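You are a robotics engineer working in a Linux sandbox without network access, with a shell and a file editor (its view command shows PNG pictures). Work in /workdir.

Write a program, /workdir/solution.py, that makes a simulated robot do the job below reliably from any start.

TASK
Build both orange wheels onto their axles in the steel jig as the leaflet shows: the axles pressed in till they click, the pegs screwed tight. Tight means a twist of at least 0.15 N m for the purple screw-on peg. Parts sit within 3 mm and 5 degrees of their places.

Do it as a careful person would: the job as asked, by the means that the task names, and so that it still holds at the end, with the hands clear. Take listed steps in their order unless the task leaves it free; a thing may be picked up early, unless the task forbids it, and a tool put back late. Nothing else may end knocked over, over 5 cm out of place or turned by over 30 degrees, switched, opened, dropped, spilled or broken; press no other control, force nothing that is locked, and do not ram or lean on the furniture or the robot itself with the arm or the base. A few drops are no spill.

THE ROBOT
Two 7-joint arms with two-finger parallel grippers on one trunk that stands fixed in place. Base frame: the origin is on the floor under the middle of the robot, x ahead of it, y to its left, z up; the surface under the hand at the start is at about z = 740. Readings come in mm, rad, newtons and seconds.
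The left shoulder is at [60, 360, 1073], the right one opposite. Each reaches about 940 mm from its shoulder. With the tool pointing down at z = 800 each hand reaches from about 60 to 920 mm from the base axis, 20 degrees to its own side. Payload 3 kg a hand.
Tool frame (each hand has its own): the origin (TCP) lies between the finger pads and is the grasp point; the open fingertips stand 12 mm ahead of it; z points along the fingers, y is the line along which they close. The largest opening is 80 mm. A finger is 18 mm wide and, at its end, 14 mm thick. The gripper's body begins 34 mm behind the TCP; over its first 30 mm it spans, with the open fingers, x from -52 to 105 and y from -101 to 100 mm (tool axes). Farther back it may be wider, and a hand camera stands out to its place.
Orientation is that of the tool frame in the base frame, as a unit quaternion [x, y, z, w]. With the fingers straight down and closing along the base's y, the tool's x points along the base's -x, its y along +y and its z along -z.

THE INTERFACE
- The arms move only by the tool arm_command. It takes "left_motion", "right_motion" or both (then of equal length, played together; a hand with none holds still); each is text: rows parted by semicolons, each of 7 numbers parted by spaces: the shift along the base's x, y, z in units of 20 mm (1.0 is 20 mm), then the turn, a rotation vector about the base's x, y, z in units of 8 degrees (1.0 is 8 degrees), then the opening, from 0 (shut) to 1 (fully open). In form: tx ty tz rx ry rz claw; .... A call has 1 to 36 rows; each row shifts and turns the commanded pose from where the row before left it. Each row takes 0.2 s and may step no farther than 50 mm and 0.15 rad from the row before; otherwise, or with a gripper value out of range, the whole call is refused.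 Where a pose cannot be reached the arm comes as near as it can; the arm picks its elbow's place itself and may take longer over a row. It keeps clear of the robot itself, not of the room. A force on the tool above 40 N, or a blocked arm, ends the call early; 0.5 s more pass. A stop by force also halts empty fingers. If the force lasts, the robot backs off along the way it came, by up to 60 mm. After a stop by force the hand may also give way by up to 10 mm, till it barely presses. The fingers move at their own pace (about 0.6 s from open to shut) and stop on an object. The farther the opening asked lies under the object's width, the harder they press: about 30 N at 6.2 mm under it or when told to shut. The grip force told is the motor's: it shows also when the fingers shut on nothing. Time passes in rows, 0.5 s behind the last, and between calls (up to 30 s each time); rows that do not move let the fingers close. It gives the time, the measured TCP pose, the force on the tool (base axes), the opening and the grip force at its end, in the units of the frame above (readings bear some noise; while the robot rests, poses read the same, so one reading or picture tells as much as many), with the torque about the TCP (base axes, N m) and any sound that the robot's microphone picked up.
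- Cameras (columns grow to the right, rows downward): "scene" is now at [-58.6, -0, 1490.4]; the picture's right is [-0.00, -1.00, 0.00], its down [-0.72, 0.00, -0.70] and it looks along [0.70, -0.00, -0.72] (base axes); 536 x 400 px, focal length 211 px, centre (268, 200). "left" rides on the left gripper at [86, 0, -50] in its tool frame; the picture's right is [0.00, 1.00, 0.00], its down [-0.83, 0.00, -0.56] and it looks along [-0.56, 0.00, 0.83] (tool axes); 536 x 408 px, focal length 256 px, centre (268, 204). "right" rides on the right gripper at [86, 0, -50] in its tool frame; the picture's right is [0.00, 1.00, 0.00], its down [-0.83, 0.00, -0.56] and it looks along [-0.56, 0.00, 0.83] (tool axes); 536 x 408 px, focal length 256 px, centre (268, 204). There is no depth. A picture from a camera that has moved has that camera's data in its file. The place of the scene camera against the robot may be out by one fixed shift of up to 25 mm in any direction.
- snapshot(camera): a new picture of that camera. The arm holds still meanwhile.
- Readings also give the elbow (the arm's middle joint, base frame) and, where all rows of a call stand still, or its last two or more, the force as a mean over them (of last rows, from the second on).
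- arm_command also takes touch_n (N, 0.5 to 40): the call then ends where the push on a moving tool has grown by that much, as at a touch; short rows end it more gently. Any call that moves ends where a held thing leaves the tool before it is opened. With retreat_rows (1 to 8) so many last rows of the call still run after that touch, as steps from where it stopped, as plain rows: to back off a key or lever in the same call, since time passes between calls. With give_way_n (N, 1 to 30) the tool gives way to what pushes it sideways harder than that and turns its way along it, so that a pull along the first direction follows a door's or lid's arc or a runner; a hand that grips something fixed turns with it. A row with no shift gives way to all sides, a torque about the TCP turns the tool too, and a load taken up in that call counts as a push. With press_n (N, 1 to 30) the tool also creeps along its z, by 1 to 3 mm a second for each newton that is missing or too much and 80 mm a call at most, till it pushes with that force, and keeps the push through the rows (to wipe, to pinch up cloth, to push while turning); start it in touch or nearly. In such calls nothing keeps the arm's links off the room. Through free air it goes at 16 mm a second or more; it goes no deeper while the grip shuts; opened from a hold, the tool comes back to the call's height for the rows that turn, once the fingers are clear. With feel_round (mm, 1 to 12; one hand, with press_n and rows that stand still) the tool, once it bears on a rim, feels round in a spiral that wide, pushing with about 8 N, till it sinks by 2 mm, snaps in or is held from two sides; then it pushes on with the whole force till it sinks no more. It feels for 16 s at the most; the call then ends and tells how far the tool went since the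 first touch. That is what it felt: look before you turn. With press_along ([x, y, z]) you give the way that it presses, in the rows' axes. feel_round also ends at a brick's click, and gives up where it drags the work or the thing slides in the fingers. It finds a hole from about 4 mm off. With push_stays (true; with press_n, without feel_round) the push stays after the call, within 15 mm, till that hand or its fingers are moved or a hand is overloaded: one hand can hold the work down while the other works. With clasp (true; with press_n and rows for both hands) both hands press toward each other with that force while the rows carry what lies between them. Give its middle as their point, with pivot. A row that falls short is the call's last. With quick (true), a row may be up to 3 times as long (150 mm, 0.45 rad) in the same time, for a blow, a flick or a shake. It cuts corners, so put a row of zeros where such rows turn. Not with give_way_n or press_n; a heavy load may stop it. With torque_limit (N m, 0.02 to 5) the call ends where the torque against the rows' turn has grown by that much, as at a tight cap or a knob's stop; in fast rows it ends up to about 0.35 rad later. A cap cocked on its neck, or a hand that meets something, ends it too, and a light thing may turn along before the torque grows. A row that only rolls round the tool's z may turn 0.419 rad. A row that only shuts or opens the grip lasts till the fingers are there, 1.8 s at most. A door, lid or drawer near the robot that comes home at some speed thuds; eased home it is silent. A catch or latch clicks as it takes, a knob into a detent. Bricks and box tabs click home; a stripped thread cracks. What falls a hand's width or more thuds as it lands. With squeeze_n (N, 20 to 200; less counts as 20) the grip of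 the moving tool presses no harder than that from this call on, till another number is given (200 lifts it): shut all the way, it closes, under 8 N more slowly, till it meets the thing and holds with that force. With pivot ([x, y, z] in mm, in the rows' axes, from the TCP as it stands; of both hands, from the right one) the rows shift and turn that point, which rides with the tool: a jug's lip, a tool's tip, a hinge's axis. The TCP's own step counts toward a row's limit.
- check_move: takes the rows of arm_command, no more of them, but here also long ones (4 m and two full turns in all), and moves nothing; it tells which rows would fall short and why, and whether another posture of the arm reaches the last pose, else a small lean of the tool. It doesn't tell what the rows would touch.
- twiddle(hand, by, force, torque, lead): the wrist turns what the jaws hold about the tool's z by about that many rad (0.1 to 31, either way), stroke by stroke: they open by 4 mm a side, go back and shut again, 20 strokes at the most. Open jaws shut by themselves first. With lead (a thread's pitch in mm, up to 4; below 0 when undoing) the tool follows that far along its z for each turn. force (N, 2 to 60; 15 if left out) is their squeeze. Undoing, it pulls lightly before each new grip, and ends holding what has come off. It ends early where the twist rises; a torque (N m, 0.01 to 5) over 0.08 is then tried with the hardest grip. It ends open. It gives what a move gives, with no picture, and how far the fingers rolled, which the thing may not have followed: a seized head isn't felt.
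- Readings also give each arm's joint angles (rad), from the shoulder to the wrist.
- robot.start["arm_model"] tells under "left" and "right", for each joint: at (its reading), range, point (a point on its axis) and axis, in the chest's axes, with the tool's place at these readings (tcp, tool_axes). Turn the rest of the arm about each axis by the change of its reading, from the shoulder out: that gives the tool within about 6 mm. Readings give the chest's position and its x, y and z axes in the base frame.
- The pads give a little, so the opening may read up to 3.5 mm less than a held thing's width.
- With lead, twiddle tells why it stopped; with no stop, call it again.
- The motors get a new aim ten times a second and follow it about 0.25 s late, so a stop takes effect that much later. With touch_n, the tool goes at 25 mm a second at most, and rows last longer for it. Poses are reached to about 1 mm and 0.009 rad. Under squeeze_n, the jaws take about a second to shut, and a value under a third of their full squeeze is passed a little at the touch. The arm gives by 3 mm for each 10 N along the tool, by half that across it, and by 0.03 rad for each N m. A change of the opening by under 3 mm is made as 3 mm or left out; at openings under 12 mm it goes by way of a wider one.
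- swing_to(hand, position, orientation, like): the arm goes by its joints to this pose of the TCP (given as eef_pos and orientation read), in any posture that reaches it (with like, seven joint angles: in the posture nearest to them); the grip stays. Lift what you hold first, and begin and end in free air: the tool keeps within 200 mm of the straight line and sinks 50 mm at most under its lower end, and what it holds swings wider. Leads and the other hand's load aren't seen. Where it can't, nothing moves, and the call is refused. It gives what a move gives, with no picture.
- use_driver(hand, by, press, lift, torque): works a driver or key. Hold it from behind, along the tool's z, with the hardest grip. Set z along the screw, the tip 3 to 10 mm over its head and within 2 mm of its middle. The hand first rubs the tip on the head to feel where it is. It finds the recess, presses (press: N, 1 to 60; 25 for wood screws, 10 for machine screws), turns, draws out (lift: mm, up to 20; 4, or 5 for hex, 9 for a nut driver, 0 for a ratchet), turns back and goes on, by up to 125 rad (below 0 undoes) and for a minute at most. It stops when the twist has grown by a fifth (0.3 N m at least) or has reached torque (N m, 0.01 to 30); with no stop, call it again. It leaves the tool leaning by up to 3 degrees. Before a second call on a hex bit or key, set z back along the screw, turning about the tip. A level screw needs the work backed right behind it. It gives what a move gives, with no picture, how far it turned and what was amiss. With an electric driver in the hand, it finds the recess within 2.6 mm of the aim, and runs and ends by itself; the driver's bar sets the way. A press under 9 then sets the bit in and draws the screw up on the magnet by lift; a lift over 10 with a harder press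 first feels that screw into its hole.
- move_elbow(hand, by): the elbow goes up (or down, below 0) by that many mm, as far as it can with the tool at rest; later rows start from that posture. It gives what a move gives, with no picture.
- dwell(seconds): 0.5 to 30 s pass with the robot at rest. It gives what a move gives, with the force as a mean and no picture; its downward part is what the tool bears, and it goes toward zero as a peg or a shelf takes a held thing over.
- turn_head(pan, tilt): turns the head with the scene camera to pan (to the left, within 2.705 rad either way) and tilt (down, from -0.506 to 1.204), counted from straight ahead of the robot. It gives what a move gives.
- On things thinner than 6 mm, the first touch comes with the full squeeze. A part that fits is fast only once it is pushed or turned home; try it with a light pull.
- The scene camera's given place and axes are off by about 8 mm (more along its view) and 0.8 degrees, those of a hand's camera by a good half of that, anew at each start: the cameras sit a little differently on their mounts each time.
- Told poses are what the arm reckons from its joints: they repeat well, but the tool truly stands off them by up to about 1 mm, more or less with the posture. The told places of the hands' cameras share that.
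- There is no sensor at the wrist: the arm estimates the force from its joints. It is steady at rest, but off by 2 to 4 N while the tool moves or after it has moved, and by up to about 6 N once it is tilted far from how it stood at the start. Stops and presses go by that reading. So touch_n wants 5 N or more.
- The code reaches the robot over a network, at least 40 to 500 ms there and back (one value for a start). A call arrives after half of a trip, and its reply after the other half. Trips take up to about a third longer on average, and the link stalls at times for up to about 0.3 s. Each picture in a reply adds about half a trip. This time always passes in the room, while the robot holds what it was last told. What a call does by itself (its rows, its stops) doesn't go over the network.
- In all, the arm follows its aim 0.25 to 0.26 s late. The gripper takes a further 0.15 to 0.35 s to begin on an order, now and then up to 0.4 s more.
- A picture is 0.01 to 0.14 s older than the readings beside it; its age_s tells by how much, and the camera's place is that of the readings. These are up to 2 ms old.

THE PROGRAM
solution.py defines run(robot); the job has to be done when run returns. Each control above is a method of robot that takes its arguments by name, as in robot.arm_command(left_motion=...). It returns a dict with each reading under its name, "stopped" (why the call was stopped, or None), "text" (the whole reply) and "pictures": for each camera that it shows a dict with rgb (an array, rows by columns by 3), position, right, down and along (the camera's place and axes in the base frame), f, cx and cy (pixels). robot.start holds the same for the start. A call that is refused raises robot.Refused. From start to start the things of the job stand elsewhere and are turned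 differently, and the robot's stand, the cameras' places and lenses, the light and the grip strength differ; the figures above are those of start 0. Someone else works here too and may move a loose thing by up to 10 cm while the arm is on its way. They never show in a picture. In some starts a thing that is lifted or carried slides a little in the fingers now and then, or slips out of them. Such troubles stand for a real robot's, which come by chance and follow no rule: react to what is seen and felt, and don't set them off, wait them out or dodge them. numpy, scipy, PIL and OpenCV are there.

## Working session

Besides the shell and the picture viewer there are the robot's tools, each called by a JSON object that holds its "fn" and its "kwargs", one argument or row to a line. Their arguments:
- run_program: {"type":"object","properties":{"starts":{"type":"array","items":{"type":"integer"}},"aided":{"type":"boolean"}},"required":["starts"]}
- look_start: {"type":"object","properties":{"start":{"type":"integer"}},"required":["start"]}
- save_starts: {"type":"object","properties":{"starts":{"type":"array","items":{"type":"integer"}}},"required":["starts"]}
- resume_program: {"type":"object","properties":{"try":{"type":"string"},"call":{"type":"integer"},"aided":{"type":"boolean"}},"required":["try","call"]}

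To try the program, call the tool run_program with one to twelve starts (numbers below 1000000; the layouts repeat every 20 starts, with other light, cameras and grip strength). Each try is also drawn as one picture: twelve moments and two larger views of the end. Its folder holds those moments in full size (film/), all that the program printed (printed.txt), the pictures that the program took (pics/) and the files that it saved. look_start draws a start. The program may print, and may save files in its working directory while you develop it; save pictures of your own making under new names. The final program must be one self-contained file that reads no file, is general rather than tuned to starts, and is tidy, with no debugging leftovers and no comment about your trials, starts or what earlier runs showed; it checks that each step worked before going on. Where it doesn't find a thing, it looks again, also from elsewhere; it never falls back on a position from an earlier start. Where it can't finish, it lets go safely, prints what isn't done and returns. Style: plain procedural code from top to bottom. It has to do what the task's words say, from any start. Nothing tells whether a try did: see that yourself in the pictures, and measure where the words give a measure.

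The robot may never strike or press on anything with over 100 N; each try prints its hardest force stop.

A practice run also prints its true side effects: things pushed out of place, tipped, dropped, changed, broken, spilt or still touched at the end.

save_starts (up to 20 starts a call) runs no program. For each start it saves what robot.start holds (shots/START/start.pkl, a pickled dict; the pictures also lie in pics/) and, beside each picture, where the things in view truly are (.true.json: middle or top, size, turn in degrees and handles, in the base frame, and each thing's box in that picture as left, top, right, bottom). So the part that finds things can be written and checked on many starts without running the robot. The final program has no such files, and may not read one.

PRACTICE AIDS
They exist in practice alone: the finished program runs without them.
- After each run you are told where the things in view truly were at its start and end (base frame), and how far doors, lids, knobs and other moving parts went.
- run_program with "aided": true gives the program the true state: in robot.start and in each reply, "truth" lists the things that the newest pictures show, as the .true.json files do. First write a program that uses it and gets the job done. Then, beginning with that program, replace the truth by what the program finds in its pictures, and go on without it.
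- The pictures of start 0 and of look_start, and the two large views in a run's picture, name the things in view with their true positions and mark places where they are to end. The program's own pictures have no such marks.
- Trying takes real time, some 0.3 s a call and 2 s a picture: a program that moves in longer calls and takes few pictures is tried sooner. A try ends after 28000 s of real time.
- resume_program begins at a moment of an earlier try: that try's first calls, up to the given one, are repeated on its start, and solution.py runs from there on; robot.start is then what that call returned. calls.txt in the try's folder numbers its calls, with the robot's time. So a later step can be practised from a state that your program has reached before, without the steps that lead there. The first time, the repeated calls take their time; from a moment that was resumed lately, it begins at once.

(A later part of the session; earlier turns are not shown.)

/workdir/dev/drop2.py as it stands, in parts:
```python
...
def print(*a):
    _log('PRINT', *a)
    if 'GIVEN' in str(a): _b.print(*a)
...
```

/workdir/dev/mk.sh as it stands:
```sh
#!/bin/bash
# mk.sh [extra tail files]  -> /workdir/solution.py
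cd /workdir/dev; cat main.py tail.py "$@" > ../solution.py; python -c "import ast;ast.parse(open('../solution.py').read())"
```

{"fn": "run_program", "kwargs": {
  "starts": [231,232,233,234,235,236,237,238,239,240,245,253]
}}

```text
start 231: the program ran to its end; ended at 823 s after 263 calls; force stops 0; side effects: none; picture: runs/030_start231/film.png
truly, at the start (base frame, mm): short gold spacer middle [596.0, 131.0, 764.0], turned -90.0 degrees; short gold spacer middle [596.0, -259.0, 764.0], turned -90.0 degrees; orange scooter wheel middle [696.0, 216.0, 774.0], turned -90.0 degrees; long red spacer middle [596.0, 201.0, 767.0], turned -90.0 degrees; blue wheel bearing middle [521.0, -259.0, 763.0], turned -90.0 degrees; long red spacer middle [596.0, -329.0, 767.0], turned -90.0 degrees; blue wheel bearing middle [521.0, -329.0, 763.0], turned -90.0 degrees; silver core tube middle [521.0, -399.0, 765.0], turned -90.0 degrees; orange scooter wheel middle [696.0, -344.0, 774.0], turned -90.0 degrees; silver short axle middle [701.0, -224.0, 782.0], turned -90.0 degrees; purple screw-on peg middle [514.0, 310.0, 775.0], turned -162.0 degrees; black long axle middle [701.0, 96.0, 788.0], turned -90.0 degrees; purple screw-on peg middle [674.0, -442.0, 775.0], turned 123.0 degrees; wheel leaflet middle [878.0, -64.0, 873.0], turned -90.0 degrees; wheel board middle [616.0, -64.0, 754.0], turned -90.0 degrees; steel wheel jig middle [566.0, -64.0, 767.0], turned -90.0 degrees
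truly, at the end (base frame, mm): orange scooter wheel middle [566.0, 6.0, 804.0], turned -90.0 degrees; long red spacer middle [566.0, -134.0, 829.0], turned -90.0 degrees; blue wheel bearing middle [566.0, -134.0, 818.0], turned -90.0 degrees; orange scooter wheel middle [566.0, -134.0, 810.0], turned -90.0 degrees; purple screw-on peg middle [566.0, 6.0, 848.0], turned 131.0 degrees; black long axle middle [566.0, -134.0, 811.0], turned -92.0 degrees; purple screw-on peg middle [566.0, -134.0, 860.0], turned 106.0 degrees; teal t-shirt middle [726.0, -588.0, 775.0], its own corners (two of the hem, then the upper outer ends) [[731.0, -507.0, 742.0], [749.0, -583.0, 741.0], [628.0, -604.0, 741.0], [799.0, -527.0, 743.0]], the middle of its top edge [674.0, -680.0, 742.0], 17% lying open; steel wheel jig middle [566.0, -64.0, 767.0], turned -90.0 degrees; wheel board middle [616.0, -64.0, 754.0], turned -90.0 degrees
Both wheels are built, the axles have clicked in and the pegs are tight.

start 232: the program ran to its end; ended at 885 s after 331 calls; force stops 0; side effects: none; picture: runs/030_start232/film.png
truly, at the start (base frame, mm): short gold spacer middle [746.0, 231.0, 764.0], turned -90.0 degrees; blue wheel bearing middle [671.0, 231.0, 763.0], turned -90.0 degrees; short gold spacer middle [746.0, -159.0, 764.0], turned -90.0 degrees; blue wheel bearing middle [671.0, 301.0, 763.0], turned -90.0 degrees; silver core tube middle [671.0, 371.0, 765.0], turned -90.0 degrees; orange scooter wheel middle [846.0, 316.0, 774.0], turned -90.0 degrees; long red spacer middle [746.0, 301.0, 767.0], turned -90.0 degrees; blue wheel bearing middle [671.0, -159.0, 763.0], turned -90.0 degrees; long red spacer middle [746.0, -229.0, 767.0], turned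 -90.0 degrees; blue wheel bearing middle [671.0, -229.0, 763.0], turned -90.0 degrees; silver core tube middle [671.0, -299.0, 765.0], turned -90.0 degrees; orange scooter wheel middle [846.0, -244.0, 774.0], turned -90.0 degrees; silver short axle middle [851.0, -124.0, 782.0], turned -90.0 degrees; purple screw-on peg middle [574.0, 364.0, 757.0], turned 89.0 degrees; black long axle middle [851.0, 196.0, 788.0], turned -90.0 degrees; purple screw-on peg middle [734.0, -332.0, 775.0], turned -97.0 degrees
truly, at the end (base frame, mm): orange scooter wheel middle [716.0, 106.0, 804.0], turned -90.0 degrees; long red spacer middle [716.0, -34.0, 829.0], turned -103.0 degrees; blue wheel bearing middle [716.0, -34.0, 819.0], turned -89.0 degrees; orange scooter wheel middle [717.0, -34.0, 810.0], turned -90.0 degrees; purple screw-on peg middle [716.0, 106.0, 848.0], turned -4.0 degrees; black long axle middle [716.0, -34.0, 811.0], turned -89.0 degrees; purple screw-on peg middle [716.0, -34.0, 860.0], turned -128.0 degrees; teal t-shirt middle [876.0, -487.0, 775.0], its own corners (two of the hem, then the upper outer ends) [[881.0, -407.0, 742.0], [899.0, -483.0, 741.0], [778.0, -504.0, 741.0], [949.0, -427.0, 743.0]], the middle of its top edge [824.0, -580.0, 742.0], 17% lying open; steel wheel jig middle [716.0, 36.0, 767.0], turned -90.0 degrees; wheel board middle [766.0, 36.0, 754.0], turned -90.0 degrees
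The wheel for the left socket: it slipped out of the fingers.
The red spacer for the right socket: it slipped out of the fingers.
Both wheels are built, the axles have clicked in and the pegs are tight.

start 233: the program ran to its end; ended at 920 s after 301 calls; force stops 0; side effects: none; picture: runs/030_start233/film.png
truly, at the start (base frame, mm): short gold spacer middle [646.0, 231.0, 764.0], turned -90.0 degrees; blue wheel bearing middle [571.0, 231.0, 763.0], turned -90.0 degrees; short gold spacer middle [646.0, -159.0, 764.0], turned -90.0 degrees; blue wheel bearing middle [571.0, 301.0, 763.0], turned -90.0 degrees; silver core tube middle [571.0, 371.0, 765.0], turned -90.0 degrees; orange scooter wheel middle [746.0, 316.0, 774.0], turned -90.0 degrees; long red spacer middle [646.0, 301.0, 767.0], turned -90.0 degrees; blue wheel bearing middle [571.0, -159.0, 763.0], turned -90.0 degrees; long red spacer middle [646.0, -229.0, 767.0], turned -90.0 degrees; blue wheel bearing middle [571.0, -229.0, 763.0], turned -90.0 degrees; silver core tube middle [571.0, -299.0, 765.0], turned -90.0 degrees; orange scooter wheel middle [746.0, -244.0, 774.0], turned -90.0 degrees; silver short axle middle [751.0, -124.0, 782.0], turned -90.0 degrees; purple screw-on peg middle [469.0, 406.0, 757.0], turned -95.0 degrees; black long axle middle [751.0, 196.0, 788.0], turned -90.0 degrees; purple screw-on peg middle [646.0, -299.0, 775.0], turned -90.0 degrees
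truly, at the end (base frame, mm): orange scooter wheel middle [616.0, 105.0, 804.0], turned -91.0 degrees; long red spacer middle [616.0, -34.0, 829.0], turned -90.0 degrees; blue wheel bearing middle [616.0, -34.0, 818.0], turned -89.0 degrees; orange scooter wheel middle [616.0, -34.0, 810.0], turned -90.0 degrees; purple screw-on peg middle [616.0, 106.0, 848.0], turned 66.0 degrees; black long axle middle [616.0, -34.0, 811.0], turned -89.0 degrees; purple screw-on peg middle [616.0, -34.0, 860.0], turned -129.0 degrees; teal t-shirt middle [776.0, -488.0, 775.0], its own corners (two of the hem, then the upper outer ends) [[781.0, -407.0, 742.0], [799.0, -483.0, 741.0], [678.0, -504.0, 741.0], [849.0, -427.0, 743.0]], the middle of its top edge [724.0, -580.0, 742.0], 17% lying open; steel wheel jig middle [616.0, 36.0, 767.0], turned -90.0 degrees; wheel board middle [666.0, 36.0, 754.0], turned -90.0 degrees
Both wheels are built, the axles have clicked in and the pegs are tight.

start 234: the program ran to its end; ended at 855 s after 279 calls; force stops 0; side effects: none; picture: runs/030_start234/film.png
truly, at the start (base frame, mm): short gold spacer middle [696.0, 131.0, 764.0], turned -90.0 degrees; blue wheel bearing middle [621.0, 131.0, 763.0], turned -90.0 degrees; short gold spacer middle [696.0, -259.0, 764.0], turned -90.0 degrees; blue wheel bearing middle [621.0, 201.0, 763.0], turned -90.0 degrees; silver core tube middle [621.0, 271.0, 765.0], turned -90.0 degrees; orange scooter wheel middle [796.0, 216.0, 774.0], turned -90.0 degrees; long red spacer middle [696.0, 201.0, 767.0], turned -90.0 degrees; blue wheel bearing middle [621.0, -259.0, 763.0], turned -90.0 degrees; long red spacer middle [696.0, -329.0, 767.0], turned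 -90.0 degrees; blue wheel bearing middle [621.0, -329.0, 763.0], turned -90.0 degrees; silver core tube middle [621.0, -399.0, 765.0], turned -90.0 degrees; orange scooter wheel middle [796.0, -344.0, 774.0], turned -90.0 degrees; silver short axle middle [801.0, -224.0, 782.0], turned -90.0 degrees; purple screw-on peg middle [675.0, 292.0, 775.0], turned 142.0 degrees; black long axle middle [801.0, 96.0, 788.0], turned -90.0 degrees; purple screw-on peg middle [698.0, -375.0, 775.0], turned 66.0 degrees
truly, at the end (base frame, mm): orange scooter wheel middle [666.0, 6.0, 804.0], turned -90.0 degrees; long red spacer middle [665.0, -134.0, 829.0], turned -91.0 degrees; blue wheel bearing middle [665.0, -134.0, 818.0], turned -89.0 degrees; orange scooter wheel middle [665.0, -134.0, 810.0], turned -90.0 degrees; purple screw-on peg middle [666.0, 6.0, 848.0], turned 105.0 degrees; black long axle middle [665.0, -134.0, 811.0], turned -91.0 degrees; purple screw-on peg middle [665.0, -134.0, 860.0], turned 26.0 degrees; teal t-shirt middle [826.0, -588.0, 775.0], its own corners (two of the hem, then the upper outer ends) [[831.0, -507.0, 742.0], [849.0, -583.0, 741.0], [728.0, -604.0, 741.0], [899.0, -527.0, 743.0]], the middle of its top edge [774.0, -680.0, 742.0], 17% lying open; steel wheel jig middle [666.0, -64.0, 767.0], turned -90.0 degrees; wheel board middle [716.0, -64.0, 754.0], turned -90.0 degrees
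Both wheels are built, the axles have clicked in and the pegs are tight.

start 235: the program ran to its end; ended at 856 s after 293 calls; force stops 0; side effects: none; picture: runs/030_start235/film.png
truly, at the start (base frame, mm): short gold spacer middle [596.0, 281.0, 764.0], turned -90.0 degrees; blue wheel bearing middle [521.0, 281.0, 763.0], turned -90.0 degrees; short gold spacer middle [596.0, -109.0, 764.0], turned -90.0 degrees; blue wheel bearing middle [521.0, 351.0, 763.0], turned -90.0 degrees; silver core tube middle [521.0, 421.0, 765.0], turned -90.0 degrees; orange scooter wheel middle [696.0, 366.0, 774.0], turned -90.0 degrees; long red spacer middle [596.0, 351.0, 767.0], turned -90.0 degrees; blue wheel bearing middle [521.0, -109.0, 763.0], turned -90.0 degrees; long red spacer middle [596.0, -179.0, 767.0], turned -90.0 degrees; blue wheel bearing middle [521.0, -179.0, 763.0], turned -90.0 degrees; silver core tube middle [521.0, -249.0, 765.0], turned -90.0 degrees; orange scooter wheel middle [696.0, -194.0, 774.0], turned -90.0 degrees; silver short axle middle [701.0, -74.0, 782.0], turned -90.0 degrees; purple screw-on peg middle [658.0, 203.0, 775.0], turned -143.0 degrees; black long axle middle [701.0, 246.0, 788.0], turned -90.0 degrees; purple screw-on peg middle [424.0, -7.0, 757.0], turned 92.0 degrees
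truly, at the end (base frame, mm): orange scooter wheel middle [566.0, 157.0, 804.0], turned -90.0 degrees; long red spacer middle [566.0, 16.0, 829.0], turned -90.0 degrees; blue wheel bearing middle [566.0, 16.0, 818.0], turned -96.0 degrees; orange scooter wheel middle [566.0, 16.0, 810.0], turned -90.0 degrees; purple screw-on peg middle [566.0, 156.0, 848.0], turned -177.0 degrees; purple screw-on peg middle [566.0, 16.0, 860.0], turned 131.0 degrees; teal t-shirt middle [726.0, -438.0, 775.0], its own corners (two of the hem, then the upper outer ends) [[731.0, -357.0, 742.0], [749.0, -433.0, 741.0], [628.0, -454.0, 741.0], [799.0, -377.0, 743.0]], the middle of its top edge [674.0, -530.0, 742.0], 17% lying open; steel wheel jig middle [566.0, 86.0, 767.0], turned -90.0 degrees; wheel board middle [616.0, 86.0, 754.0], turned -90.0 degrees
Both wheels are built, the axles have clicked in and the pegs are tight.

start 236: the program ran to its end; ended at 778 s after 275 calls; force stops 0; side effects: none; picture: runs/030_start236/film.png
truly, at the start (base frame, mm): short gold spacer middle [596.0, 231.0, 764.0], turned -90.0 degrees; blue wheel bearing middle [521.0, 231.0, 763.0], turned -90.0 degrees; short gold spacer middle [596.0, -159.0, 764.0], turned -90.0 degrees; blue wheel bearing middle [521.0, 301.0, 763.0], turned -90.0 degrees; silver core tube middle [521.0, 371.0, 765.0], turned -90.0 degrees; orange scooter wheel middle [696.0, 316.0, 774.0], turned -90.0 degrees; long red spacer middle [596.0, 301.0, 767.0], turned -90.0 degrees; blue wheel bearing middle [521.0, -159.0, 763.0], turned -90.0 degrees; long red spacer middle [596.0, -229.0, 767.0], turned -90.0 degrees; blue wheel bearing middle [521.0, -229.0, 763.0], turned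 -90.0 degrees; silver core tube middle [521.0, -299.0, 765.0], turned -90.0 degrees; orange scooter wheel middle [696.0, -244.0, 774.0], turned -90.0 degrees; silver short axle middle [701.0, -124.0, 782.0], turned -90.0 degrees; purple screw-on peg middle [468.0, 306.0, 775.0], turned -144.0 degrees; black long axle middle [701.0, 196.0, 788.0], turned -90.0 degrees; purple screw-on peg middle [575.0, -308.0, 775.0], turned 99.0 degrees
truly, at the end (base frame, mm): orange scooter wheel middle [565.0, 106.0, 804.0], turned -88.0 degrees; long red spacer middle [566.0, -34.0, 829.0], turned -85.0 degrees; blue wheel bearing middle [566.0, -34.0, 818.0], turned -91.0 degrees; orange scooter wheel middle [566.0, -33.0, 810.0], turned -90.0 degrees; purple screw-on peg middle [566.0, 106.0, 848.0], turned 180.0 degrees; black long axle middle [566.0, -34.0, 811.0], turned -89.0 degrees; purple screw-on peg middle [566.0, -34.0, 860.0], turned 28.0 degrees; teal t-shirt middle [726.0, -488.0, 775.0], its own corners (two of the hem, then the upper outer ends) [[731.0, -407.0, 742.0], [749.0, -483.0, 741.0], [628.0, -504.0, 741.0], [799.0, -427.0, 743.0]], the middle of its top edge [674.0, -580.0, 742.0], 17% lying open; steel wheel jig middle [566.0, 36.0, 767.0], turned -90.0 degrees; wheel board middle [616.0, 36.0, 754.0], turned -90.0 degrees
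Both wheels are built, the axles have clicked in and the pegs are tight.

start 237: the program ran to its end; ended at 903 s after 336 calls; force stops 0; side effects: none; picture: runs/030_start237/film.png
truly, at the start (base frame, mm): short gold spacer middle [696.0, 131.0, 764.0], turned -90.0 degrees; blue wheel bearing middle [621.0, 131.0, 763.0], turned -90.0 degrees; short gold spacer middle [696.0, -259.0, 764.0], turned -90.0 degrees; blue wheel bearing middle [621.0, 201.0, 763.0], turned -90.0 degrees; silver core tube middle [621.0, 271.0, 765.0], turned -90.0 degrees; orange scooter wheel middle [796.0, 216.0, 774.0], turned -90.0 degrees; long red spacer middle [696.0, 201.0, 767.0], turned -90.0 degrees; blue wheel bearing middle [621.0, -259.0, 763.0], turned -90.0 degrees; long red spacer middle [696.0, -329.0, 767.0], turned -90.0 degrees; blue wheel bearing middle [621.0, -329.0, 763.0], turned -90.0 degrees; silver core tube middle [621.0, -399.0, 765.0], turned -90.0 degrees; orange scooter wheel middle [796.0, -344.0, 774.0], turned -90.0 degrees; silver short axle middle [801.0, -224.0, 782.0], turned -90.0 degrees; purple screw-on peg middle [615.0, 363.0, 757.0], turned 5.0 degrees; black long axle middle [801.0, 96.0, 788.0], turned -90.0 degrees; purple screw-on peg middle [719.0, -443.0, 775.0], turned -94.0 degrees
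truly, at the end (base frame, mm): orange scooter wheel middle [665.0, 6.0, 804.0], turned -90.0 degrees; long red spacer middle [666.0, -134.0, 829.0], turned 13.0 degrees; blue wheel bearing middle [666.0, -134.0, 818.0], turned -89.0 degrees; long red spacer middle [666.0, -134.0, 791.0], turned -91.0 degrees; orange scooter wheel middle [666.0, -134.0, 810.0], turned -90.0 degrees; purple screw-on peg middle [666.0, 6.0, 848.0], turned -80.0 degrees; black long axle middle [666.0, -134.0, 811.0], turned -95.0 degrees; purple screw-on peg middle [666.0, -134.0, 860.0], turned -131.0 degrees; teal t-shirt middle [826.0, -588.0, 775.0], its own corners (two of the hem, then the upper outer ends) [[831.0, -507.0, 742.0], [849.0, -583.0, 741.0], [728.0, -604.0, 741.0], [899.0, -527.0, 743.0]], the middle of its top edge [774.0, -680.0, 742.0], 17% lying open; steel wheel jig middle [666.0, -64.0, 767.0], turned -90.0 degrees; wheel board middle [716.0, -64.0, 754.0], turned -90.0 degrees
The red spacer for the right socket: it slipped out of the fingers.
Both wheels are built, the axles have clicked in and the pegs are tight.

start 238: the program ran to its end; ended at 858 s after 271 calls; force stops 0; side effects: none; picture: runs/030_start238/film.png
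truly, at the start (base frame, mm): short gold spacer middle [596.0, 131.0, 764.0], turned -90.0 degrees; blue wheel bearing middle [521.0, 131.0, 763.0], turned -90.0 degrees; short gold spacer middle [596.0, -259.0, 764.0], turned -90.0 degrees; blue wheel bearing middle [521.0, 201.0, 763.0], turned -90.0 degrees; silver core tube middle [521.0, 271.0, 765.0], turned -90.0 degrees; orange scooter wheel middle [696.0, 216.0, 774.0], turned -90.0 degrees; long red spacer middle [596.0, 201.0, 767.0], turned -90.0 degrees; blue wheel bearing middle [521.0, -259.0, 763.0], turned -90.0 degrees; long red spacer middle [596.0, -329.0, 767.0], turned -90.0 degrees; blue wheel bearing middle [521.0, -329.0, 763.0], turned -90.0 degrees; silver core tube middle [521.0, -399.0, 765.0], turned -90.0 degrees; orange scooter wheel middle [696.0, -344.0, 774.0], turned -90.0 degrees; silver short axle middle [701.0, -224.0, 782.0], turned -90.0 degrees; purple screw-on peg middle [644.0, 58.0, 775.0], turned -95.0 degrees; black long axle middle [701.0, 96.0, 788.0], turned -90.0 degrees; purple screw-on peg middle [576.0, -387.0, 775.0], turned 103.0 degrees
truly, at the end (base frame, mm): orange scooter wheel middle [565.0, 6.0, 804.0], turned -90.0 degrees; long red spacer middle [566.0, -134.0, 829.0], turned -89.0 degrees; blue wheel bearing middle [566.0, -134.0, 818.0], turned -92.0 degrees; orange scooter wheel middle [566.0, -133.0, 810.0], turned -90.0 degrees; purple screw-on peg middle [566.0, 6.0, 848.0], turned -135.0 degrees; purple screw-on peg middle [566.0, -134.0, 860.0], turned 67.0 degrees; teal t-shirt middle [726.0, -588.0, 775.0], its own corners (two of the hem, then the upper outer ends) [[731.0, -507.0, 742.0], [749.0, -583.0, 741.0], [628.0, -604.0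, 741.0], [799.0, -527.0, 743.0]], the middle of its top edge [674.0, -680.0, 742.0], 17% lying open; steel wheel jig middle [566.0, -64.0, 767.0], turned -90.0 degrees; wheel board middle [616.0, -64.0, 754.0], turned -90.0 degrees
Both wheels are built, the axles have clicked in and the pegs are tight.

start 239: the program ran to its end; ended at 808 s after 283 calls; force stops 0; side effects: none; picture: runs/030_start239/film.png
truly, at the start (base frame, mm): short gold spacer middle [596.0, 131.0, 764.0], turned -90.0 degrees; blue wheel bearing middle [521.0, 131.0, 763.0], turned -90.0 degrees; short gold spacer middle [596.0, -259.0, 764.0], turned -90.0 degrees; blue wheel bearing middle [521.0, 201.0, 763.0], turned -90.0 degrees; silver core tube middle [521.0, 271.0, 765.0], turned -90.0 degrees; orange scooter wheel middle [696.0, 216.0, 774.0], turned -90.0 degrees; long red spacer middle [596.0, 201.0, 767.0], turned -90.0 degrees; blue wheel bearing middle [521.0, -259.0, 763.0], turned -90.0 degrees; long red spacer middle [596.0, -329.0, 767.0], turned -90.0 degrees; blue wheel bearing middle [521.0, -329.0, 763.0], turned -90.0 degrees; silver core tube middle [521.0, -399.0, 765.0], turned -90.0 degrees; orange scooter wheel middle [696.0, -344.0, 774.0], turned -90.0 degrees; silver short axle middle [701.0, -224.0, 782.0], turned -90.0 degrees; purple screw-on peg middle [628.0, 355.0, 757.0], turned 177.0 degrees; black long axle middle [701.0, 96.0, 788.0], turned -90.0 degrees; purple screw-on peg middle [581.0, -441.0, 775.0], turned 93.0 degrees
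truly, at the end (base frame, mm): orange scooter wheel middle [566.0, 6.0, 804.0], turned -90.0 degrees; long red spacer middle [566.0, -134.0, 829.0], turned -90.0 degrees; blue wheel bearing middle [566.0, -134.0, 818.0], turned -95.0 degrees; orange scooter wheel middle [566.0, -134.0, 810.0], turned -90.0 degrees; purple screw-on peg middle [566.0, 6.0, 848.0], turned 125.0 degrees; black long axle middle [566.0, -134.0, 811.0], turned -92.0 degrees; purple screw-on peg middle [566.0, -134.0, 860.0], turned 75.0 degrees; teal t-shirt middle [726.0, -588.0, 775.0], its own corners (two of the hem, then the upper outer ends) [[731.0, -507.0, 742.0], [749.0, -583.0, 741.0], [628.0, -604.0, 741.0], [799.0, -527.0, 743.0]], the middle of its top edge [674.0, -680.0, 742.0], 17% lying open; steel wheel jig middle [566.0, -64.0, 767.0], turned -90.0 degrees; wheel board middle [616.0, -64.0, 754.0], turned -90.0 degrees
Both wheels are built, the axles have clicked in and the pegs are tight.

start 240: the program ran to its end; ended at 792 s after 275 calls; force stops 0; side effects: none; picture: runs/030_start240/film.png
truly, at the start (base frame, mm): short gold spacer middle [596.0, 231.0, 764.0], turned -90.0 degrees; blue wheel bearing middle [521.0, 231.0, 763.0], turned -90.0 degrees; short gold spacer middle [596.0, -159.0, 764.0], turned -90.0 degrees; blue wheel bearing middle [521.0, 301.0, 763.0], turned -90.0 degrees; silver core tube middle [521.0, 371.0, 765.0], turned -90.0 degrees; orange scooter wheel middle [696.0, 316.0, 774.0], turned -90.0 degrees; long red spacer middle [596.0, 301.0, 767.0], turned -90.0 degrees; blue wheel bearing middle [521.0, -159.0, 763.0], turned -90.0 degrees; long red spacer middle [596.0, -229.0, 767.0], turned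 -90.0 degrees; blue wheel bearing middle [521.0, -229.0, 763.0], turned -90.0 degrees; silver core tube middle [521.0, -299.0, 765.0], turned -90.0 degrees; orange scooter wheel middle [696.0, -244.0, 774.0], turned -90.0 degrees; silver short axle middle [701.0, -124.0, 782.0], turned -90.0 degrees; purple screw-on peg middle [683.0, 411.0, 775.0], turned 31.0 degrees; black long axle middle [701.0, 196.0, 788.0], turned -90.0 degrees; purple screw-on peg middle [579.0, -314.0, 775.0], turned 171.0 degrees
truly, at the end (base frame, mm): orange scooter wheel middle [566.0, 106.0, 804.0], turned -90.0 degrees; long red spacer middle [566.0, -34.0, 829.0], turned -89.0 degrees; blue wheel bearing middle [566.0, -34.0, 818.0], turned -91.0 degrees; orange scooter wheel middle [566.0, -34.0, 810.0], turned -90.0 degrees; purple screw-on peg middle [566.0, 106.0, 848.0], turned -19.0 degrees; black long axle middle [566.0, -34.0, 811.0], turned -89.0 degrees; purple screw-on peg middle [566.0, -34.0, 860.0], turned 137.0 degrees; teal t-shirt middle [726.0, -488.0, 775.0], its own corners (two of the hem, then the upper outer ends) [[731.0, -407.0, 742.0], [749.0, -483.0, 741.0], [628.0, -504.0, 741.0], [799.0, -427.0, 743.0]], the middle of its top edge [674.0, -580.0, 742.0], 17% lying open; steel wheel jig middle [566.0, 36.0, 767.0], turned -90.0 degrees; wheel board middle [616.0, 36.0, 754.0], turned -90.0 degrees
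Both wheels are built, the axles have clicked in and the pegs are tight.

start 245: the program ran to its end; ended at 910 s after 331 calls; force stops 0; side effects: none; picture: runs/030_start245/film.png
truly, at the start (base frame, mm): short gold spacer middle [746.0, 281.0, 764.0], turned -90.0 degrees; blue wheel bearing middle [671.0, 281.0, 763.0], turned -90.0 degrees; short gold spacer middle [746.0, -109.0, 764.0], turned -90.0 degrees; blue wheel bearing middle [671.0, 351.0, 763.0], turned -90.0 degrees; silver core tube middle [671.0, 421.0, 765.0], turned -90.0 degrees; orange scooter wheel middle [846.0, 366.0, 774.0], turned -90.0 degrees; long red spacer middle [746.0, 351.0, 767.0], turned -90.0 degrees; blue wheel bearing middle [671.0, -109.0, 763.0], turned -90.0 degrees; long red spacer middle [746.0, -179.0, 767.0], turned -90.0 degrees; blue wheel bearing middle [671.0, -179.0, 763.0], turned -90.0 degrees; silver core tube middle [671.0, -249.0, 765.0], turned -90.0 degrees; orange scooter wheel middle [846.0, -194.0, 774.0], turned -90.0 degrees; silver short axle middle [851.0, -74.0, 782.0], turned -90.0 degrees; purple screw-on peg middle [842.0, 505.0, 757.0], turned 176.0 degrees; black long axle middle [851.0, 246.0, 788.0], turned -90.0 degrees; purple screw-on peg middle [746.0, -249.0, 775.0], turned -90.0 degrees
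truly, at the end (base frame, mm): orange scooter wheel middle [716.0, 156.0, 804.0], turned -154.0 degrees; long red spacer middle [716.0, 16.0, 829.0], turned -88.0 degrees; blue wheel bearing middle [716.0, 16.0, 819.0], turned -89.0 degrees; orange scooter wheel middle [716.0, 17.0, 810.0], turned -94.0 degrees; purple screw-on peg middle [716.0, 156.0, 848.0], turned 110.0 degrees; black long axle middle [716.0, 16.0, 811.0], turned -89.0 degrees; purple screw-on peg middle [716.0, 16.0, 860.0], turned -123.0 degrees; teal t-shirt middle [876.0, -437.0, 775.0], its own corners (two of the hem, then the upper outer ends) [[881.0, -357.0, 742.0], [899.0, -433.0, 741.0], [778.0, -454.0, 741.0], [949.0, -377.0, 743.0]], the middle of its top edge [824.0, -530.0, 742.0], 17% lying open; steel wheel jig middle [716.0, 86.0, 767.0], turned -90.0 degrees; wheel board middle [766.0, 86.0, 754.0], turned -90.0 degrees
The bearing for the right socket: it slipped out of the fingers.
The wheel for the left socket: it slipped out of the fingers.
The wheel for the right socket: it slipped out of the fingers.
Both wheels are built, the axles have clicked in and the pegs are tight.

start 253: the program ran to its end; ended at 862 s after 295 calls; force stops 0; side effects: none; picture: runs/030_start253/film.png
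truly, at the start (base frame, mm): short gold spacer middle [646.0, 231.0, 764.0], turned -90.0 degrees; blue wheel bearing middle [571.0, 231.0, 763.0], turned -90.0 degrees; short gold spacer middle [646.0, -159.0, 764.0], turned -90.0 degrees; blue wheel bearing middle [571.0, 301.0, 763.0], turned -90.0 degrees; silver core tube middle [571.0, 371.0, 765.0], turned -90.0 degrees; orange scooter wheel middle [746.0, 316.0, 774.0], turned -90.0 degrees; long red spacer middle [646.0, 301.0, 767.0], turned -90.0 degrees; blue wheel bearing middle [571.0, -159.0, 763.0], turned -90.0 degrees; long red spacer middle [646.0, -229.0, 767.0], turned -90.0 degrees; blue wheel bearing middle [571.0, -229.0, 763.0], turned -90.0 degrees; silver core tube middle [571.0, -299.0, 765.0], turned -90.0 degrees; orange scooter wheel middle [746.0, -244.0, 774.0], turned -90.0 degrees; silver short axle middle [751.0, -124.0, 782.0], turned -90.0 degrees; purple screw-on peg middle [469.0, 406.0, 757.0], turned -95.0 degrees; black long axle middle [751.0, 196.0, 788.0], turned -90.0 degrees; purple screw-on peg middle [646.0, -299.0, 775.0], turned -90.0 degrees
truly, at the end (base frame, mm): orange scooter wheel middle [616.0, 106.0, 804.0], turned -90.0 degrees; long red spacer middle [616.0, -34.0, 829.0], turned -89.0 degrees; blue wheel bearing middle [616.0, -34.0, 818.0], turned -90.0 degrees; long red spacer middle [616.0, -34.0, 791.0], turned -89.0 degrees; orange scooter wheel middle [616.0, -35.0, 810.0], turned -90.0 degrees; purple screw-on peg middle [616.0, 106.0, 848.0], turned 65.0 degrees; black long axle middle [616.0, -34.0, 811.0], turned -90.0 degrees; purple screw-on peg middle [616.0, -34.0, 860.0], turned -125.0 degrees; teal t-shirt middle [776.0, -488.0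, 775.0], its own corners (two of the hem, then the upper outer ends) [[781.0, -407.0, 742.0], [799.0, -483.0, 741.0], [678.0, -504.0, 741.0], [849.0, -427.0, 743.0]], the middle of its top edge [724.0, -580.0, 742.0], 17% lying open; steel wheel jig middle [616.0, 36.0, 767.0], turned -90.0 degrees; wheel board middle [666.0, 36.0, 754.0], turned -90.0 degrees
Both wheels are built, the axles have clicked in and the pegs are tight.
```

View /workdir/runs/030_start245/film.png

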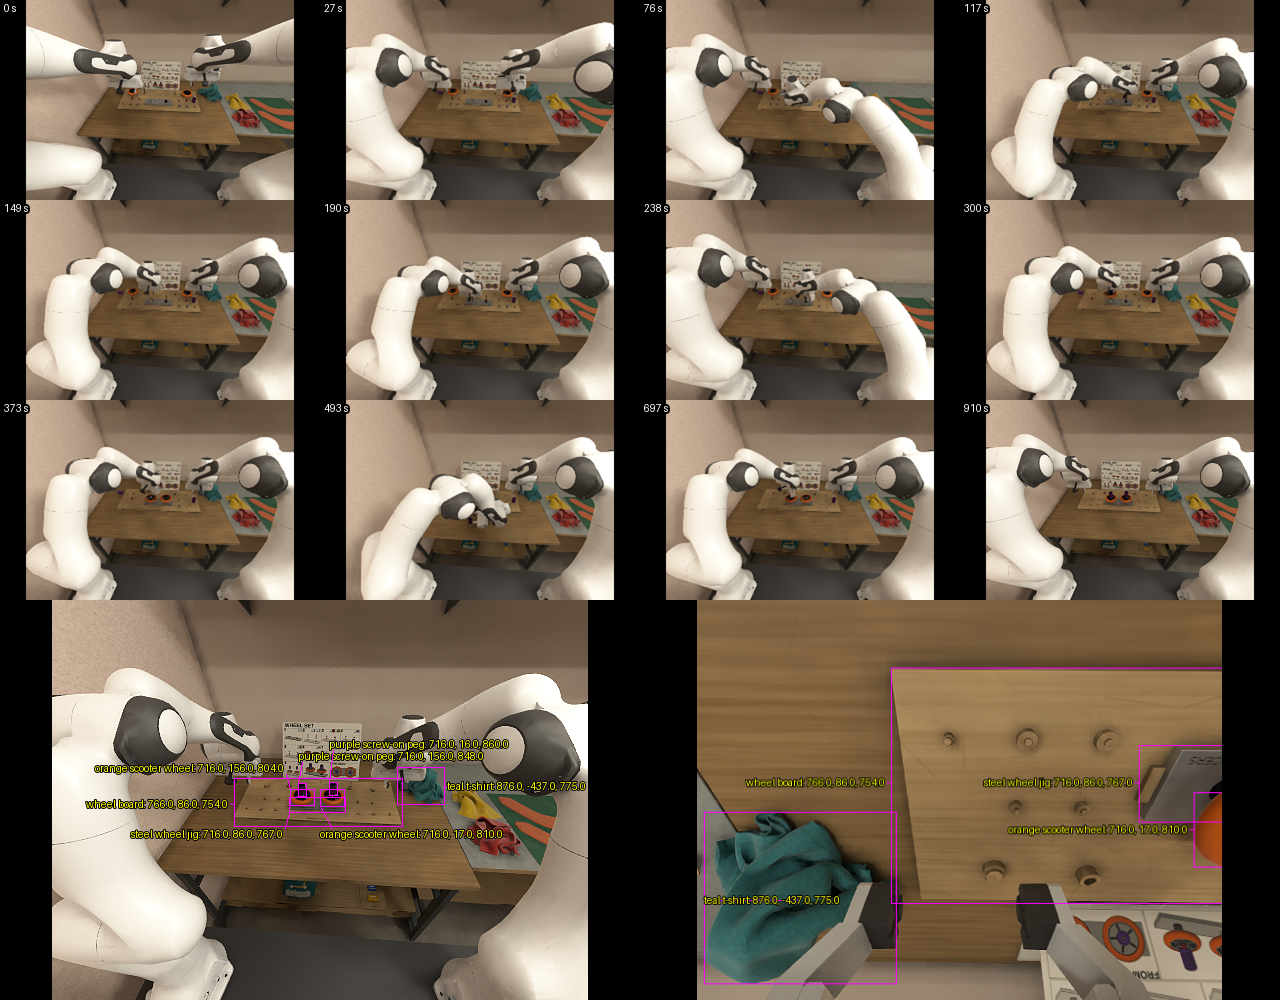

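```bash
cd /workdir; cmp solution.py runs/030_start245/solution.py && cmp solution.py runs/029_start208/solution.py && echo same; grep -n -i "open(\|pickle\|truth\|import \|debug\|trial\|earlier run" solution.py; echo slips: $(cat runs/029_start*/printed.txt runs/030_start*/printed.txt | grep -c slipped) in $(grep -l slipped runs/029_start*/printed.txt runs/030_start*/printed.txt | wc -l) tries
python - <<'E'
import ast,re,glob,cv2,numpy as np
s=open('/workdir/solution.py').read(); t=ast.parse(s)
names=[n.name for n in t.body if isinstance(n,ast.FunctionDef)]+[x.id for n in t.body if isinstance(n,ast.Assign) for tg in n.targets for x in ast.walk(tg) if isinstance(x,ast.Name)]
print('unused:',[n for n in names if len(re.findall(r'\b%s\b'%n,s))<2 and n!='run'])
T=[]
for d in sorted(glob.glob('/workdir/runs/030_start*')):
    f=sorted(glob.glob(d+'/pics/*.png'))[-1]; im=cv2.resize(cv2.imread(f),(322,245),interpolation=cv2.INTER_AREA)
    cv2.putText(im,d.split('start')[1],(4,16),0,.55,(255,255,255),2); T.append(im)
cv2.imwrite('/workdir/pics/ends_030.png',np.vstack([np.hstack(T[k:k+4]) for k in range(0,12,4)]))
E
```

```text
same
8:import contextlib
9:import itertools
11:import cv2
12:import numpy as np
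13:from scipy.optimize import least_squares
14:from scipy.spatial.transform import Rotation as Rot
slips: 13 in 8 tries
unused: []
```

```bash
cd /workdir; ls runs/030_start245/film | tail -5; python - <<'E'
import cv2,glob,json,numpy as np
im=cv2.imread('/workdir/runs/030_start245/film.png')
a=cv2.resize(im[720:860,960:1140],None,fx=3,fy=3,interpolation=cv2.INTER_CUBIC)
T=[a[:408,:536]]
fs=sorted(glob.glob('/workdir/runs/030_start245/pics/*_right.png'))
for f in (fs[3],fs[-6],fs[-7]):
    i=cv2.imread(f); cv2.putText(i,f.split('/')[-1],(4,16),0,.55,(255,255,255),2); T.append(i)
cv2.imwrite('/workdir/pics/spot245.png',np.vstack([np.hstack(T[:2]),np.hstack(T[2:])]))
E
```

```text
07_300s.png
08_373s.png
09_493s.png
10_697s.png
11_910s.png
```

View /workdir/pics/spot245.png

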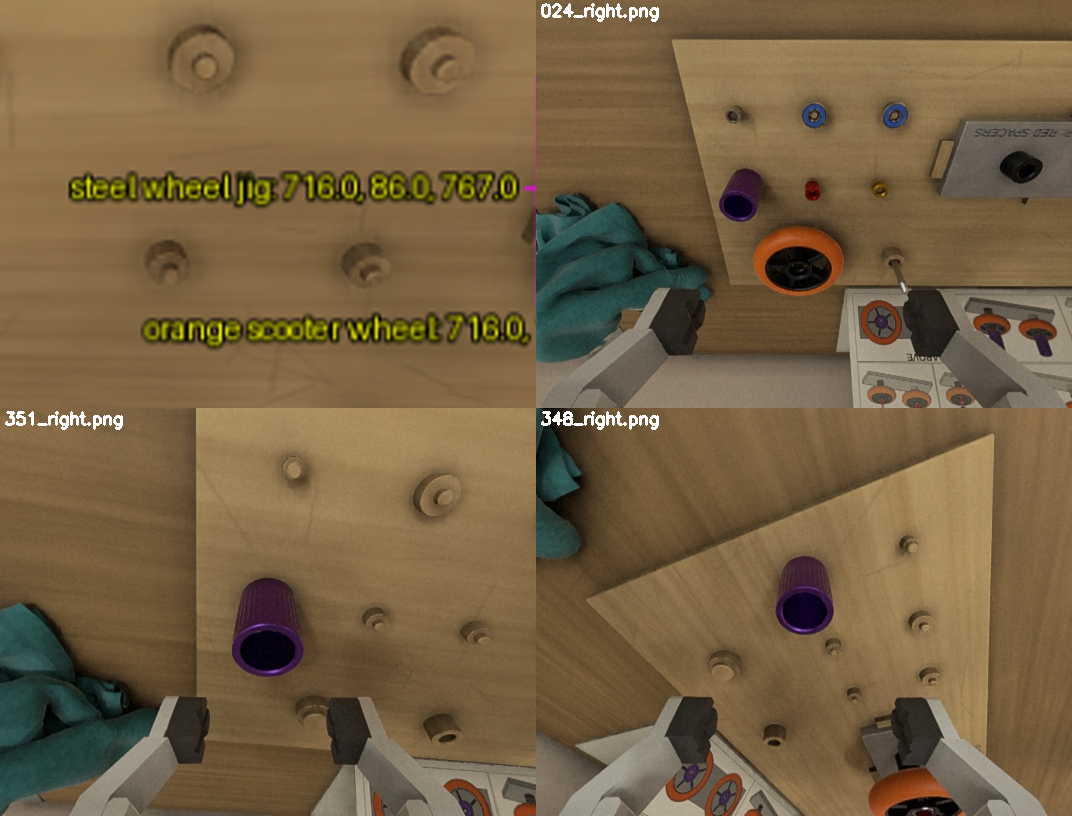

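View /workdir/pics/ends_030.png

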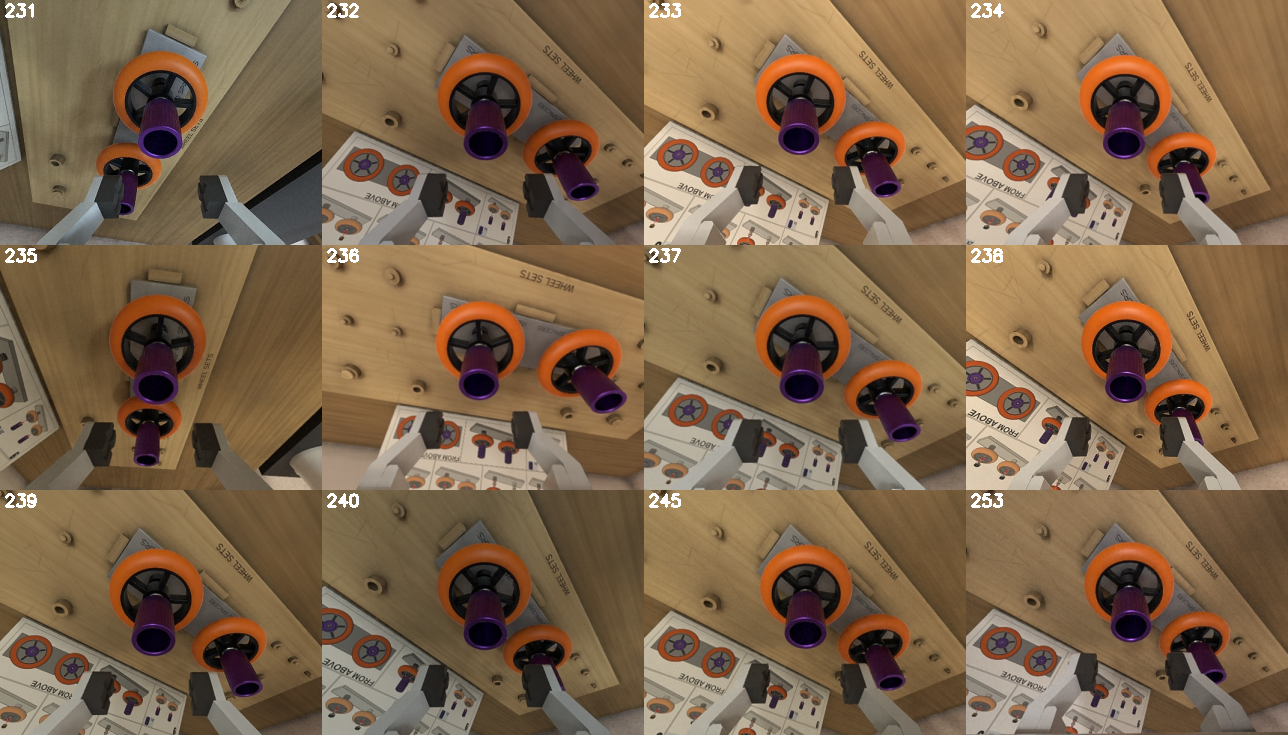

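```bash
cd /workdir; cmp solution.py runs/030_start253/solution.py && cmp solution.py runs/029_start208/solution.py && echo "solution.py is the version run in both batches"; grep -l "Both wheels are built" runs/029_start*/printed.txt runs/030_start*/printed.txt | wc -l
```

```text
solution.py is the version run in both batches
24
```

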